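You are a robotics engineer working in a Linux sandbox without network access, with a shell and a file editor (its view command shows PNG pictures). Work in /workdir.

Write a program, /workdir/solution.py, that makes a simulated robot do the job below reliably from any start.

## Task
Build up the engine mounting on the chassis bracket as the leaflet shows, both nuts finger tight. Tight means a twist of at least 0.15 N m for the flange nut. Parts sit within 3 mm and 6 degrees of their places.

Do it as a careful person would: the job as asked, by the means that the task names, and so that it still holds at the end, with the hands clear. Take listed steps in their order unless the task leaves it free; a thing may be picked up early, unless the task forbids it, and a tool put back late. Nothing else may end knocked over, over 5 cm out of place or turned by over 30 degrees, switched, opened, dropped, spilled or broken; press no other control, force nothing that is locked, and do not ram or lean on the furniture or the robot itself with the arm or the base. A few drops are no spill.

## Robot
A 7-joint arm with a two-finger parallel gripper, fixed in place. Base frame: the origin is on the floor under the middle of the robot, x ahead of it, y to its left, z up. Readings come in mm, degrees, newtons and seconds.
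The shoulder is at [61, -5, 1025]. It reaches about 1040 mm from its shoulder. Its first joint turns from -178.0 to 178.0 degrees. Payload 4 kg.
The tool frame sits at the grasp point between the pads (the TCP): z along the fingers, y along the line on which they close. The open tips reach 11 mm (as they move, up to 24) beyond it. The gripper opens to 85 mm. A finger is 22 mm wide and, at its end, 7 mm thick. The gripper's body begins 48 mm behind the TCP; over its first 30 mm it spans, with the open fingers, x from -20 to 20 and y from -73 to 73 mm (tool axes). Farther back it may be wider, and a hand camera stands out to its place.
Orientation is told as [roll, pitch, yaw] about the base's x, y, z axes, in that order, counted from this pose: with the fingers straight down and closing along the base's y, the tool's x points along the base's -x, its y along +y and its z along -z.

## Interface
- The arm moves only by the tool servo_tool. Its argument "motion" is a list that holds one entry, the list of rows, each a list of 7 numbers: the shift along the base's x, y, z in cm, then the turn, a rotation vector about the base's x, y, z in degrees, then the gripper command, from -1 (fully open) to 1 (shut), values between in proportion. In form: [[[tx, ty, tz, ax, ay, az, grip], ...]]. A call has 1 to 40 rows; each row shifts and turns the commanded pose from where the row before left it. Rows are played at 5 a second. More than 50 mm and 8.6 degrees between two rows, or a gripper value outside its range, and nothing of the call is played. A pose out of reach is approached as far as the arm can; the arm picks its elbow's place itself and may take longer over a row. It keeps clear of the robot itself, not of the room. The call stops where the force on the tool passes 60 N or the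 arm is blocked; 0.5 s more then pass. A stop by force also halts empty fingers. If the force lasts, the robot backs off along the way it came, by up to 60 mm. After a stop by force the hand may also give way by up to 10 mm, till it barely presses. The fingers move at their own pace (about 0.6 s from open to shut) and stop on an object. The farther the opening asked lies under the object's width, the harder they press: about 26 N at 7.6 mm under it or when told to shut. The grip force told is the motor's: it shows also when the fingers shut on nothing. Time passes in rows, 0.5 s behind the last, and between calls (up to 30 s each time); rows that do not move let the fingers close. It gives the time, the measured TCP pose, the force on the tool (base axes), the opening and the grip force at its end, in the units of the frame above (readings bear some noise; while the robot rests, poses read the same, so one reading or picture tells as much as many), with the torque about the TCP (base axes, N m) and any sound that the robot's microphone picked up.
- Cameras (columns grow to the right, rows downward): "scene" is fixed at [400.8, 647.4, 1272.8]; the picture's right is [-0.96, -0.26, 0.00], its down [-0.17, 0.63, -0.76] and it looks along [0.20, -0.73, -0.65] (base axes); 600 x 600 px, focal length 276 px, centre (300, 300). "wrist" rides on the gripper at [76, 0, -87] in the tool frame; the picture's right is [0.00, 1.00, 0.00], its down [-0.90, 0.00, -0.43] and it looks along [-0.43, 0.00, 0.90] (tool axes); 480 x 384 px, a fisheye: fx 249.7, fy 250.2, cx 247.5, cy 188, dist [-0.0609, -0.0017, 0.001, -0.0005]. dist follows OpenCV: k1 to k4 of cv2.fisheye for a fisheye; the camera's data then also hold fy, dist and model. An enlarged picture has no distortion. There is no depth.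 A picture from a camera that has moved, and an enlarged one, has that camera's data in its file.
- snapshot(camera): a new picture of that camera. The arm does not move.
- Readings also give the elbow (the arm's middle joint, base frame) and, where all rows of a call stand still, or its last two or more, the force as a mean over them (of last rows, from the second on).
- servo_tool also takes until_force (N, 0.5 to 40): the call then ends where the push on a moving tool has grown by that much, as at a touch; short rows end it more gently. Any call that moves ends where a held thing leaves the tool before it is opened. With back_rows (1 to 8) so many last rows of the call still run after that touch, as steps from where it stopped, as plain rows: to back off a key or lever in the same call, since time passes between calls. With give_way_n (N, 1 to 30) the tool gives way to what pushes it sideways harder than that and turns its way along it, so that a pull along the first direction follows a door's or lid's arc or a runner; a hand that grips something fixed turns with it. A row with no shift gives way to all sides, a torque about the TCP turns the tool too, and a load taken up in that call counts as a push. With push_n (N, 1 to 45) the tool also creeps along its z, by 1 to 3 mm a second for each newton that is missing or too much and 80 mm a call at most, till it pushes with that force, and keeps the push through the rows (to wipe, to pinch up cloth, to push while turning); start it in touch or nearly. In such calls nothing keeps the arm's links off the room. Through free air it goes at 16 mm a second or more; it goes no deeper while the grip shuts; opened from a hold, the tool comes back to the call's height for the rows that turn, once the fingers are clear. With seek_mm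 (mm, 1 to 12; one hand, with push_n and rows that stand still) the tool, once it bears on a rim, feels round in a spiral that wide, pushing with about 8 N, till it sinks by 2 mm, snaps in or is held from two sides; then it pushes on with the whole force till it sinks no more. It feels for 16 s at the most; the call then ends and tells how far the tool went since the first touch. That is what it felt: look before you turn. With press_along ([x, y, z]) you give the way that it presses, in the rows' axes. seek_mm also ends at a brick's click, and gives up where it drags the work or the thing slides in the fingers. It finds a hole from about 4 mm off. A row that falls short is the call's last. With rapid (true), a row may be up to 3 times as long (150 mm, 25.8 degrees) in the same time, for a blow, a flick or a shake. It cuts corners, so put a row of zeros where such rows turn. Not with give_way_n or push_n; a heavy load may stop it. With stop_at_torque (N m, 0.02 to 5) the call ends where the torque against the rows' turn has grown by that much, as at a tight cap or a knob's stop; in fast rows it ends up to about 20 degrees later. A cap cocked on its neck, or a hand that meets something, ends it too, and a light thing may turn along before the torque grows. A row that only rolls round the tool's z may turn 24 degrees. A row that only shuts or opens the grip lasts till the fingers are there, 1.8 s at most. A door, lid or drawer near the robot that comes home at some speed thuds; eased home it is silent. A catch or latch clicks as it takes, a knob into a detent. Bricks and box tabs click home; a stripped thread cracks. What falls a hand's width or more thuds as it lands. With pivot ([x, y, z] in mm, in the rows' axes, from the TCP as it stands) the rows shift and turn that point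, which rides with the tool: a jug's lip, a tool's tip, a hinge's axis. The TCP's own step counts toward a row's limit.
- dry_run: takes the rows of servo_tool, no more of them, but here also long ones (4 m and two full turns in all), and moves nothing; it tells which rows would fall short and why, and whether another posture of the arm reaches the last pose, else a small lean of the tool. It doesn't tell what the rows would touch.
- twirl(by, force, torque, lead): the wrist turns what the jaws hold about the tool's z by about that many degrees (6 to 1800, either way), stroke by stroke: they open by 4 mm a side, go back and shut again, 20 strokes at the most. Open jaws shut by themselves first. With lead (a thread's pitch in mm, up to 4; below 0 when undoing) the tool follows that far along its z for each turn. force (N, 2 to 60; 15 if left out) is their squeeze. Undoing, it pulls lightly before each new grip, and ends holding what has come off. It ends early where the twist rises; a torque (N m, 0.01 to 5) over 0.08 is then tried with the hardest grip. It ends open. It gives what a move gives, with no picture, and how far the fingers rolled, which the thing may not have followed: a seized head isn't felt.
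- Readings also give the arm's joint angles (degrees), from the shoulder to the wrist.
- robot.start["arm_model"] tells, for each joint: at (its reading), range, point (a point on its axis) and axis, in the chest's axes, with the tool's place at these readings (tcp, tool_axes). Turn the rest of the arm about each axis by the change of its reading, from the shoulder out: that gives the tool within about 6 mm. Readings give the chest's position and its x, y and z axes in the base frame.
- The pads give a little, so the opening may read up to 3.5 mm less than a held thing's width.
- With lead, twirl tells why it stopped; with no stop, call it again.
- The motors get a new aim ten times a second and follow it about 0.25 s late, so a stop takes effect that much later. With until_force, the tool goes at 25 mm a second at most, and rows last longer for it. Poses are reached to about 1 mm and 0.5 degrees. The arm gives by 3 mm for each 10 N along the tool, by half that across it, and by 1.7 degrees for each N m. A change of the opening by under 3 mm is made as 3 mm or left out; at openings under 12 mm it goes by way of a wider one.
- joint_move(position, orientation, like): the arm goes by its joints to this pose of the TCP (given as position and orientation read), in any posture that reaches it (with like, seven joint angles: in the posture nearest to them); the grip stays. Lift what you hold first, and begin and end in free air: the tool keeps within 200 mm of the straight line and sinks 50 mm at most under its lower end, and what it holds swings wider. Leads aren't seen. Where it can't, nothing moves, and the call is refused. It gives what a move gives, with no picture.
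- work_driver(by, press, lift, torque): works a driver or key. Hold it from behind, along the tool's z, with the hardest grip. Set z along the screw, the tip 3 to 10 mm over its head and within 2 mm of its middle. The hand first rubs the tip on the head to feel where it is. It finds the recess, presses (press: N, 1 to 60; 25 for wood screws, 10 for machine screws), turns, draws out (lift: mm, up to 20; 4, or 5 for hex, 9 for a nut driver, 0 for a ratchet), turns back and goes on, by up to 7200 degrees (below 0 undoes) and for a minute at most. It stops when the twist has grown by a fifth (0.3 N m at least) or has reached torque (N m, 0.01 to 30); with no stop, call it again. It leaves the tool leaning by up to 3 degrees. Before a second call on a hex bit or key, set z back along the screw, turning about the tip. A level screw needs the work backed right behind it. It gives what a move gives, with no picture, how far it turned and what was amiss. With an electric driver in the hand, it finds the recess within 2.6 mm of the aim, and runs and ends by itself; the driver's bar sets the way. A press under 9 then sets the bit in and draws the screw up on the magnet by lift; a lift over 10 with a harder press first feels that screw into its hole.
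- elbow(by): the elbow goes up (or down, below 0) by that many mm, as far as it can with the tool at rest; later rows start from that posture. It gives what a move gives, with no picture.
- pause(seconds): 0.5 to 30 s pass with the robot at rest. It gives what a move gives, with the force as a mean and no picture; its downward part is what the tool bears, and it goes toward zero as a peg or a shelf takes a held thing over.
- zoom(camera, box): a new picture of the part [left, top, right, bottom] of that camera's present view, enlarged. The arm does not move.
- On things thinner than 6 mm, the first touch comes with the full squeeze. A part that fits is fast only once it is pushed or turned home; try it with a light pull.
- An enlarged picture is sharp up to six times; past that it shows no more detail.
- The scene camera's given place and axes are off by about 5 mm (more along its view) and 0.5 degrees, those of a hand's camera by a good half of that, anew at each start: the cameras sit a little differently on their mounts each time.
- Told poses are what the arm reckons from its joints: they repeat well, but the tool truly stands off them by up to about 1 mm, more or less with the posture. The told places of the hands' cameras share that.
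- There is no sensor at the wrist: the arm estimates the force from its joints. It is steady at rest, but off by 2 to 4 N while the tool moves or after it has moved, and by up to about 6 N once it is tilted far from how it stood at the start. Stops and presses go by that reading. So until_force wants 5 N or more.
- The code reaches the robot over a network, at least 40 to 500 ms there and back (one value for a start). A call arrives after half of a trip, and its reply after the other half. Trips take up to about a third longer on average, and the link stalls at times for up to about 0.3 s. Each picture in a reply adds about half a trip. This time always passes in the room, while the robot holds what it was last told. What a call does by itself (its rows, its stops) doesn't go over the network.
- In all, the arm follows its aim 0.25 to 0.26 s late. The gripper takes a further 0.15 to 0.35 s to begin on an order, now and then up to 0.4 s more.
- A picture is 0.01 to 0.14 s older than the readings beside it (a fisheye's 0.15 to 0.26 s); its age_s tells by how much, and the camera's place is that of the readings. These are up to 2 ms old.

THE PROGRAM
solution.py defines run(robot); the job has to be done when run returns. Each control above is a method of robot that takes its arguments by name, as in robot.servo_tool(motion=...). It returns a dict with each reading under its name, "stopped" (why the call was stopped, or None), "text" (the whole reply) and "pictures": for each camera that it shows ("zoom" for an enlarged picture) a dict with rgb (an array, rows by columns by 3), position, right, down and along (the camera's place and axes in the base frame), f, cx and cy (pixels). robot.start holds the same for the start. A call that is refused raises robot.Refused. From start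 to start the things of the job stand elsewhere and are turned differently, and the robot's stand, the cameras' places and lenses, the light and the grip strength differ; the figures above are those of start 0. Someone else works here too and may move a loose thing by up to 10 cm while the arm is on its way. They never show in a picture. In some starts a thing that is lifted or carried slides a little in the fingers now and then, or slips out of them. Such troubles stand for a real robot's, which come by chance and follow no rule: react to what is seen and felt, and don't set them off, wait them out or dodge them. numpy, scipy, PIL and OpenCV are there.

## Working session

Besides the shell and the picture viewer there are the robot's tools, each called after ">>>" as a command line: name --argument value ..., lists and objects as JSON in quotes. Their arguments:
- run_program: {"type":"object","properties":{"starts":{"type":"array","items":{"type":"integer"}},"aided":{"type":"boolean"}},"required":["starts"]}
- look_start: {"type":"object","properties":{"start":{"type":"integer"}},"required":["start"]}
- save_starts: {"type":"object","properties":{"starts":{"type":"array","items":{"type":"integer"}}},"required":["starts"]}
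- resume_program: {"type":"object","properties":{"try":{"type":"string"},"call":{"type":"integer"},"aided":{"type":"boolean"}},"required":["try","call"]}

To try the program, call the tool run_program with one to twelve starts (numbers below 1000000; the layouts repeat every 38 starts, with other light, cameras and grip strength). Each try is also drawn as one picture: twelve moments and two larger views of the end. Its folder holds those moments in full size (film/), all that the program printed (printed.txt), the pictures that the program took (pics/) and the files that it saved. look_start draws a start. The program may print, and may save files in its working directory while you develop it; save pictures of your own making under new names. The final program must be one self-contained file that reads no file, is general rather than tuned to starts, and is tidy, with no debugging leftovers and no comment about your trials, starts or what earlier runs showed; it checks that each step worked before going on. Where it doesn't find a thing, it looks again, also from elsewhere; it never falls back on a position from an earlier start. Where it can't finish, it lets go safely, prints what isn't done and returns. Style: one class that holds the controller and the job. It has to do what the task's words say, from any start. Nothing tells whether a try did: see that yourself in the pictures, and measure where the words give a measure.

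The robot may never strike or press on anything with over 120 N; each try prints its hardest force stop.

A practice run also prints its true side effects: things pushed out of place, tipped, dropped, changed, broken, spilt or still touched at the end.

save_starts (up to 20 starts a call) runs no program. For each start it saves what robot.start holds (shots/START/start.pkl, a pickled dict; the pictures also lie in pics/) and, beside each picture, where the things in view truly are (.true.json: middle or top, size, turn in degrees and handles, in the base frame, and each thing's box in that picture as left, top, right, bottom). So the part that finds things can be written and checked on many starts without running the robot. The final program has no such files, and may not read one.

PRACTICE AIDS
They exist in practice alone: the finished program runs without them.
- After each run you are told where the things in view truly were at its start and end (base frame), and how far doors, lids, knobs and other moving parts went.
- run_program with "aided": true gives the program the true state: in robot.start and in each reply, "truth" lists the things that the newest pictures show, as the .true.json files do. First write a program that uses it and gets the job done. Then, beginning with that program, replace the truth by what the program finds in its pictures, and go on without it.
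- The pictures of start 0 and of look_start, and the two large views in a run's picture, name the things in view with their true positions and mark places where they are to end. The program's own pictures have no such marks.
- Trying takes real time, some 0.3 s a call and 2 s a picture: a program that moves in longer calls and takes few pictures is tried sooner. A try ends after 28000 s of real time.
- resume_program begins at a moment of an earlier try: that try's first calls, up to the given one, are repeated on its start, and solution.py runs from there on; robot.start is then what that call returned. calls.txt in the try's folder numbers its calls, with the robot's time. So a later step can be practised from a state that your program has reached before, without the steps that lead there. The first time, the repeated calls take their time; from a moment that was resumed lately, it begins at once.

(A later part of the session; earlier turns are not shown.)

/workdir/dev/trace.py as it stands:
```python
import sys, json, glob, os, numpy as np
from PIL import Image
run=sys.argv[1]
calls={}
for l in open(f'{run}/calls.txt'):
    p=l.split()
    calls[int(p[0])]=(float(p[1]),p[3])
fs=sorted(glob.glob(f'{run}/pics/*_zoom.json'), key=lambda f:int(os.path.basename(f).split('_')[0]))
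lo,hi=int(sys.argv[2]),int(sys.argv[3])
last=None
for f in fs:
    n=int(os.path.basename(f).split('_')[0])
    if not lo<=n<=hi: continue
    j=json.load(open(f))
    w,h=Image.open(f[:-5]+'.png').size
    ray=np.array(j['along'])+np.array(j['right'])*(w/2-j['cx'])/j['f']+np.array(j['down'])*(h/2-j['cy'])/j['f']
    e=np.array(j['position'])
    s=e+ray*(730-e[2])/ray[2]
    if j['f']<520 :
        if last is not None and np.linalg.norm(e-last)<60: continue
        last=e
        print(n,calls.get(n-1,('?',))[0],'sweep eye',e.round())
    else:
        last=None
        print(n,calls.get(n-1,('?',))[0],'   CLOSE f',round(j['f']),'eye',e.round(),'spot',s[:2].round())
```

>>> run_program --starts '[31,152,154,156,158,161]' --aided false

```text
start 31: the program ran to its end; ended at 1694 s after 876 calls; force stops 0; side effects: none; picture: runs/051_start31/film.png
truly, at the start (base frame, mm): 
truly, at the end (base frame, mm): cup washer middle [593.0, 234.0, 752.0], turned 157.0 degrees; rubber cushion middle [510.0, 317.0, 762.0], turned 102.0 degrees; cup washer middle [510.0, 317.0, 794.0], turned 149.0 degrees; cup washer middle [511.0, 317.0, 752.0], turned 58.0 degrees; cup washer middle [593.0, 234.0, 794.0], turned 138.0 degrees; engine arm middle [552.0, 276.0, 795.0], turned -45.0 degrees; flange nut middle [510.0, 317.0, 805.0], turned -139.0 degrees; flange nut middle [592.0, 235.0, 805.0], turned -156.0 degrees; chassis bracket middle [551.0, 276.0, 764.0], turned -45.0 degrees; tile chip middle [471.0, 405.0, 724.0], turned -3.0 degrees; rusty mount middle [737.0, -30.0, 789.0], turned 45.0 degrees; pebble middle [470.0, 454.0, 724.0], turned -58.0 degrees

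start 152: the program ran to its end; ended at 1456 s after 844 calls; force stops 0; side effects: none; picture: runs/051_start152/film.png
truly, at the start (base frame, mm): 
truly, at the end (base frame, mm): rubber cushion middle [510.0, 246.0, 762.0], turned 126.0 degrees; cup washer middle [593.0, 164.0, 794.0], turned -58.0 degrees; cup washer middle [511.0, 247.0, 752.0], turned -112.0 degrees; cup washer middle [510.0, 247.0, 794.0], turned -175.0 degrees; engine arm middle [551.0, 205.0, 795.0], turned -45.0 degrees; flange nut middle [510.0, 246.0, 805.0], turned 141.0 degrees; flange nut middle [592.0, 164.0, 805.0], turned -41.0 degrees; chassis bracket middle [551.0, 205.0, 764.0], turned -45.0 degrees; tile chip middle [471.0, 334.0, 724.0], turned -3.0 degrees; rusty mount middle [737.0, -100.0, 789.0], turned 45.0 degrees; pebble middle [470.0, 383.0, 724.0], turned -58.0 degrees

start 154: the program ran to its end; ended at 1896 s after 908 calls; force stops 0; side effects: none; picture: runs/051_start154/film.png
truly, at the start (base frame, mm): 
truly, at the end (base frame, mm): cup washer middle [585.0, -137.0, 752.0], turned 174.0 degrees; rubber cushion middle [585.0, -137.0, 762.0], turned 70.0 degrees; cup washer middle [585.0, -253.0, 794.0], turned -105.0 degrees; cup washer middle [585.0, -253.0, 752.0], turned 126.0 degrees; rubber cushion middle [584.0, -137.0, 784.0], turned 139.0 degrees; cup washer middle [585.0, -137.0, 794.0], turned 166.0 degrees; engine arm middle [585.0, -195.0, 795.0], turned -90.0 degrees; flange nut middle [585.0, -253.0, 805.0], turned 113.0 degrees; flange nut middle [585.0, -137.0, 805.0], turned -146.0 degrees; chassis bracket middle [585.0, -195.0, 764.0], turned -90.0 degrees; tile chip middle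 [620.0, -47.0, 724.0], turned -48.0 degrees; rusty mount middle [500.0, -542.0, 789.0], turned 0.0 degrees; pebble middle [653.0, -12.0, 724.0], turned -103.0 degrees; leaflet middle [880.0, -280.0, 853.0], turned -90.0 degrees
The cup up slipped out of the fingers; going after it.

start 156: the program ran to its end; ended at 1955 s after 1064 calls; force stops 0; side effects: none; picture: runs/051_start156/film.png
truly, at the start (base frame, mm): 
truly, at the end (base frame, mm): cup washer middle [187.0, 485.0, 752.0], turned -1.0 degrees; rubber cushion middle [187.0, 485.0, 762.0], turned -78.0 degrees; cup washer middle [187.0, 485.0, 794.0], turned -25.0 degrees; cup washer middle [303.0, 486.0, 752.0], turned 109.0 degrees; cup washer middle [303.0, 485.0, 794.0], turned 172.0 degrees; engine arm middle [245.0, 486.0, 795.0], turned 0.0 degrees; flange nut middle [303.0, 485.0, 805.0], turned 97.0 degrees; flange nut middle [187.0, 485.0, 805.0], turned 39.0 degrees; chassis bracket middle [245.0, 485.0, 764.0], turned 0.0 degrees; tile chip middle [97.0, 520.0, 724.0], turned 42.0 degrees; rusty mount middle [592.0, 400.0, 789.0], turned 90.0 degrees; pebble middle [61.0, 553.0, 724.0], turned -13.0 degrees
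The cup up slipped out of the fingers; going after it.
The sleeve slipped out of the fingers; going after it.

start 158: the program ran to its end; ended at 1512 s after 832 calls; force stops 0; side effects: none; picture: runs/051_start158/film.png
truly, at the start (base frame, mm): 
truly, at the end (base frame, mm): cup washer middle [628.0, 129.0, 752.0], turned 142.0 degrees; rubber cushion middle [629.0, 129.0, 762.0], turned -149.0 degrees; rubber cushion middle [629.0, 128.0, 784.0], turned 174.0 degrees; cup washer middle [546.0, 210.0, 794.0], turned -179.0 degrees; cup washer middle [546.0, 211.0, 752.0], turned -33.0 degrees; rubber cushion middle [547.0, 211.0, 762.0], turned 51.0 degrees; rubber cushion middle [546.0, 210.0, 784.0], turned -140.0 degrees; cup washer middle [629.0, 129.0, 794.0], turned 163.0 degrees; engine arm middle [587.0, 170.0, 795.0], turned -45.0 degrees; flange nut middle [628.0, 129.0, 805.0], turned -77.0 degrees; flange nut middle [546.0, 211.0, 805.0], turned 81.0 degrees; chassis bracket middle [587.0, 170.0, 764.0], turned -45.0 degrees; tile chip middle [507.0, 299.0, 724.0], turned -3.0 degrees; pebble middle [505.0, 348.0, 724.0], turned -58.0 degrees; rusty mount middle [772.0, -136.0, 789.0], turned 45.0 degrees; stud nut middle [756.0, -170.0, 828.0], turned 45.0 degrees

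start 161: the program ran to its end; ended at 1672 s after 825 calls; force stops 0; side effects: none; picture: runs/051_start161/film.png
truly, at the start (base frame, mm): 
truly, at the end (base frame, mm): cup washer middle [557.0, 199.0, 752.0], turned -119.0 degrees; rubber cushion middle [476.0, 281.0, 762.0], turned -109.0 degrees; rubber cushion middle [475.0, 281.0, 784.0], turned -90.0 degrees; cup washer middle [558.0, 199.0, 794.0], turned -140.0 degrees; cup washer middle [476.0, 281.0, 752.0], turned -2.0 degrees; cup washer middle [476.0, 282.0, 794.0], turned -70.0 degrees; engine arm middle [516.0, 240.0, 795.0], turned -45.0 degrees; flange nut middle [475.0, 281.0, 805.0], turned 25.0 degrees; flange nut middle [557.0, 199.0, 805.0], turned 89.0 degrees; chassis bracket middle [516.0, 240.0, 764.0], turned -45.0 degrees; tile chip middle [436.0, 370.0, 724.0], turned -3.0 degrees; rusty mount middle [701.0, -65.0, 789.0], turned 45.0 degrees; pebble middle [434.0, 419.0, 724.0], turned -58.0 degrees
```

```bash
cd /workdir; for s in 31 152 154 156 158 161; do d=runs/051_start$s; echo "$s calls $(wc -l < $d/calls.txt) twirls $(grep -c twirl $d/calls.txt) same $(cmp -s solution.py $d/solution.py && echo yes) first $(stat -c %y $d/pics/005_zoom.png 2>/dev/null| cut -c12-19) end $(stat -c %y $d/film.png | cut -c12-19)"; done; for d in runs/050_* runs/049_*; do echo -n "$d $(wc -l < $d/calls.txt) $(stat -c %y $d/film.png | cut -c12-19); "; done; echo; python3 dev/trace.py runs/051_start31 250 520 | cut -c1-80; python3 - <<'E'
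import cv2,numpy as np
ims=[]
for s in (31,152,154,156,158,161):
    im=cv2.imread(f'runs/051_start{s}/film.png')[600:,700:1220].copy()
    cv2.putText(im,str(s),(4,390),0,0.8,(255,255,0),2); ims.append(im)
cv2.imwrite('/tmp/m.png',np.vstack([np.hstack(ims[i:i+3]) for i in range(0,6,3)]))
E
```

```text
31 calls 876 twirls 8 same yes first 00:00:00 end 00:00:00
152 calls 844 twirls 8 same yes first 00:00:00 end 00:00:00
154 calls 908 twirls 8 same yes first 00:00:00 end 00:00:00
156 calls 1064 twirls 8 same yes first 00:00:00 end 00:00:00
158 calls 832 twirls 8 same yes first 00:00:00 end 00:00:00
161 calls 825 twirls 8 same yes first 00:00:00 end 00:00:00
runs/050_start153 756 00:00:00; runs/050_start155 732 00:00:00; runs/050_start157 752 00:00:00; runs/050_start160 839 00:00:00; runs/050_start162 725 00:00:00; runs/050_start165 732 00:00:00; runs/050_start168 771 00:00:00; runs/050_start170 782 00:00:00; runs/050_start181 768 00:00:00; runs/050_start183 798 00:00:00; runs/050_start31 864 00:00:00; runs/049_start134 732 00:00:00; runs/049_start135 772 00:00:00; runs/049_start30 752 00:00:00; runs/049_start31 1715 00:00:00; runs/049_start32 745 00:00:00; runs/049_start33 887 00:00:00; runs/049_start34 726 00:00:00; runs/049_start35 750 00:00:00; runs/049_start36 750 00:00:00; runs/049_start37 802 00:00:00; 
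258 429.6    CLOSE f 1312 eye [647. 178. 940.] spot [578. 247.]
260 430.2    CLOSE f 1409 eye [647. 178. 939.] spot [564. 261.]
263 432.8 sweep eye [ 520.  248. 1093.]
281 455.5 sweep eye [ 680.   77. 1048.]
290 474.5 sweep eye [ 802. -102. 1048.]
300 487.5 sweep eye [ 886.   48. 1049.]
309 508.1 sweep eye [ 777.  244. 1049.]
319 524.4    CLOSE f 1151 eye [704. 288. 991.] spot [713. 294.]
322 532.2    CLOSE f 1027 eye [636. 389. 990.] spot [715. 290.]
325 537.4    CLOSE f 1155 eye [586. 235. 990.] spot [718. 296.]
328 540.1    CLOSE f 1026 eye [736. 172. 991.] spot [712. 300.]
331 546.0 sweep eye [ 703.  313. 1049.]
341 554.8    CLOSE f 1255 eye [776. 316. 905.] spot [709. 292.]
347 568.2    CLOSE f 951 eye [776. 318. 861.] spot [707. 292.]
352 576.6    CLOSE f 955 eye [570. 281. 956.] spot [459. 344.]
355 581.3    CLOSE f 961 eye [568. 281. 956.] spot [459. 345.]
362 591.9    CLOSE f 1312 eye [565. 262. 940.] spot [496. 329.]
363 593.8    CLOSE f 1398 eye [565. 262. 940.] spot [481. 343.]
366 597.5 sweep eye [ 521.  248. 1093.]
375 614.8 sweep eye [ 772.  276. 1049.]
385 629.0    CLOSE f 1102 eye [827. 255. 892.] spot [779. 255.]
393 636.7    CLOSE f 839 eye [826. 255. 853.] spot [780. 255.]
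398 640.0    CLOSE f 844 eye [626. 201. 949.] spot [566. 258.]
401 650.7    CLOSE f 838 eye [624. 202. 948.] spot [567. 258.]
407 659.0    CLOSE f 844 eye [625. 201. 949.] spot [567. 257.]
417 678.9    CLOSE f 1283 eye [647. 179. 941.] spot [582. 242.]
418 680.9    CLOSE f 1409 eye [647. 179. 941.] spot [564. 261.]
421 684.3 sweep eye [ 521.  248. 1093.]
431 694.4 sweep eye [ 619.  435. 1049.]
440 701.9    CLOSE f 1088 eye [694. 441. 880.] spot [631. 418.]
445 719.6    CLOSE f 835 eye [694. 442. 842.] spot [632. 418.]
451 729.1    CLOSE f 835 eye [558. 268. 938.] spot [470. 356.]
454 732.8    CLOSE f 842 eye [558. 269. 940.] spot [469. 354.]
460 745.3    CLOSE f 1283 eye [565. 261. 940.] spot [501. 325.]
461 745.5    CLOSE f 1409 eye [565. 261. 940.] spot [482. 343.]
464 750.5 sweep eye [ 521.  247. 1092.]
473 762.6 sweep eye [ 447.  197. 1049.]
483 781.9 sweep eye [509. 122. 907.]
493 789.8 sweep eye [607. 220. 951.]
```

View /tmp/m.png

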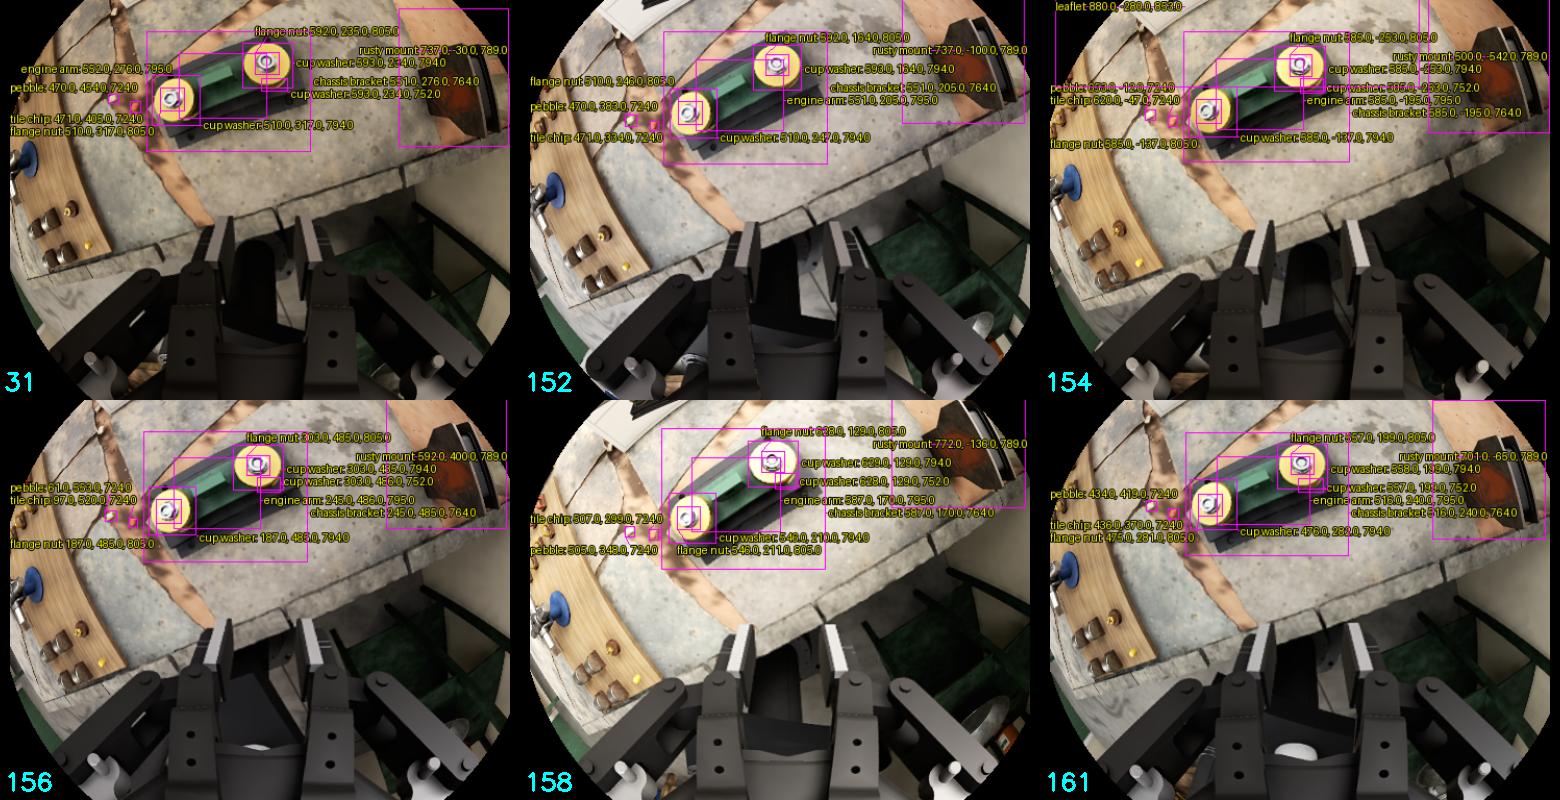

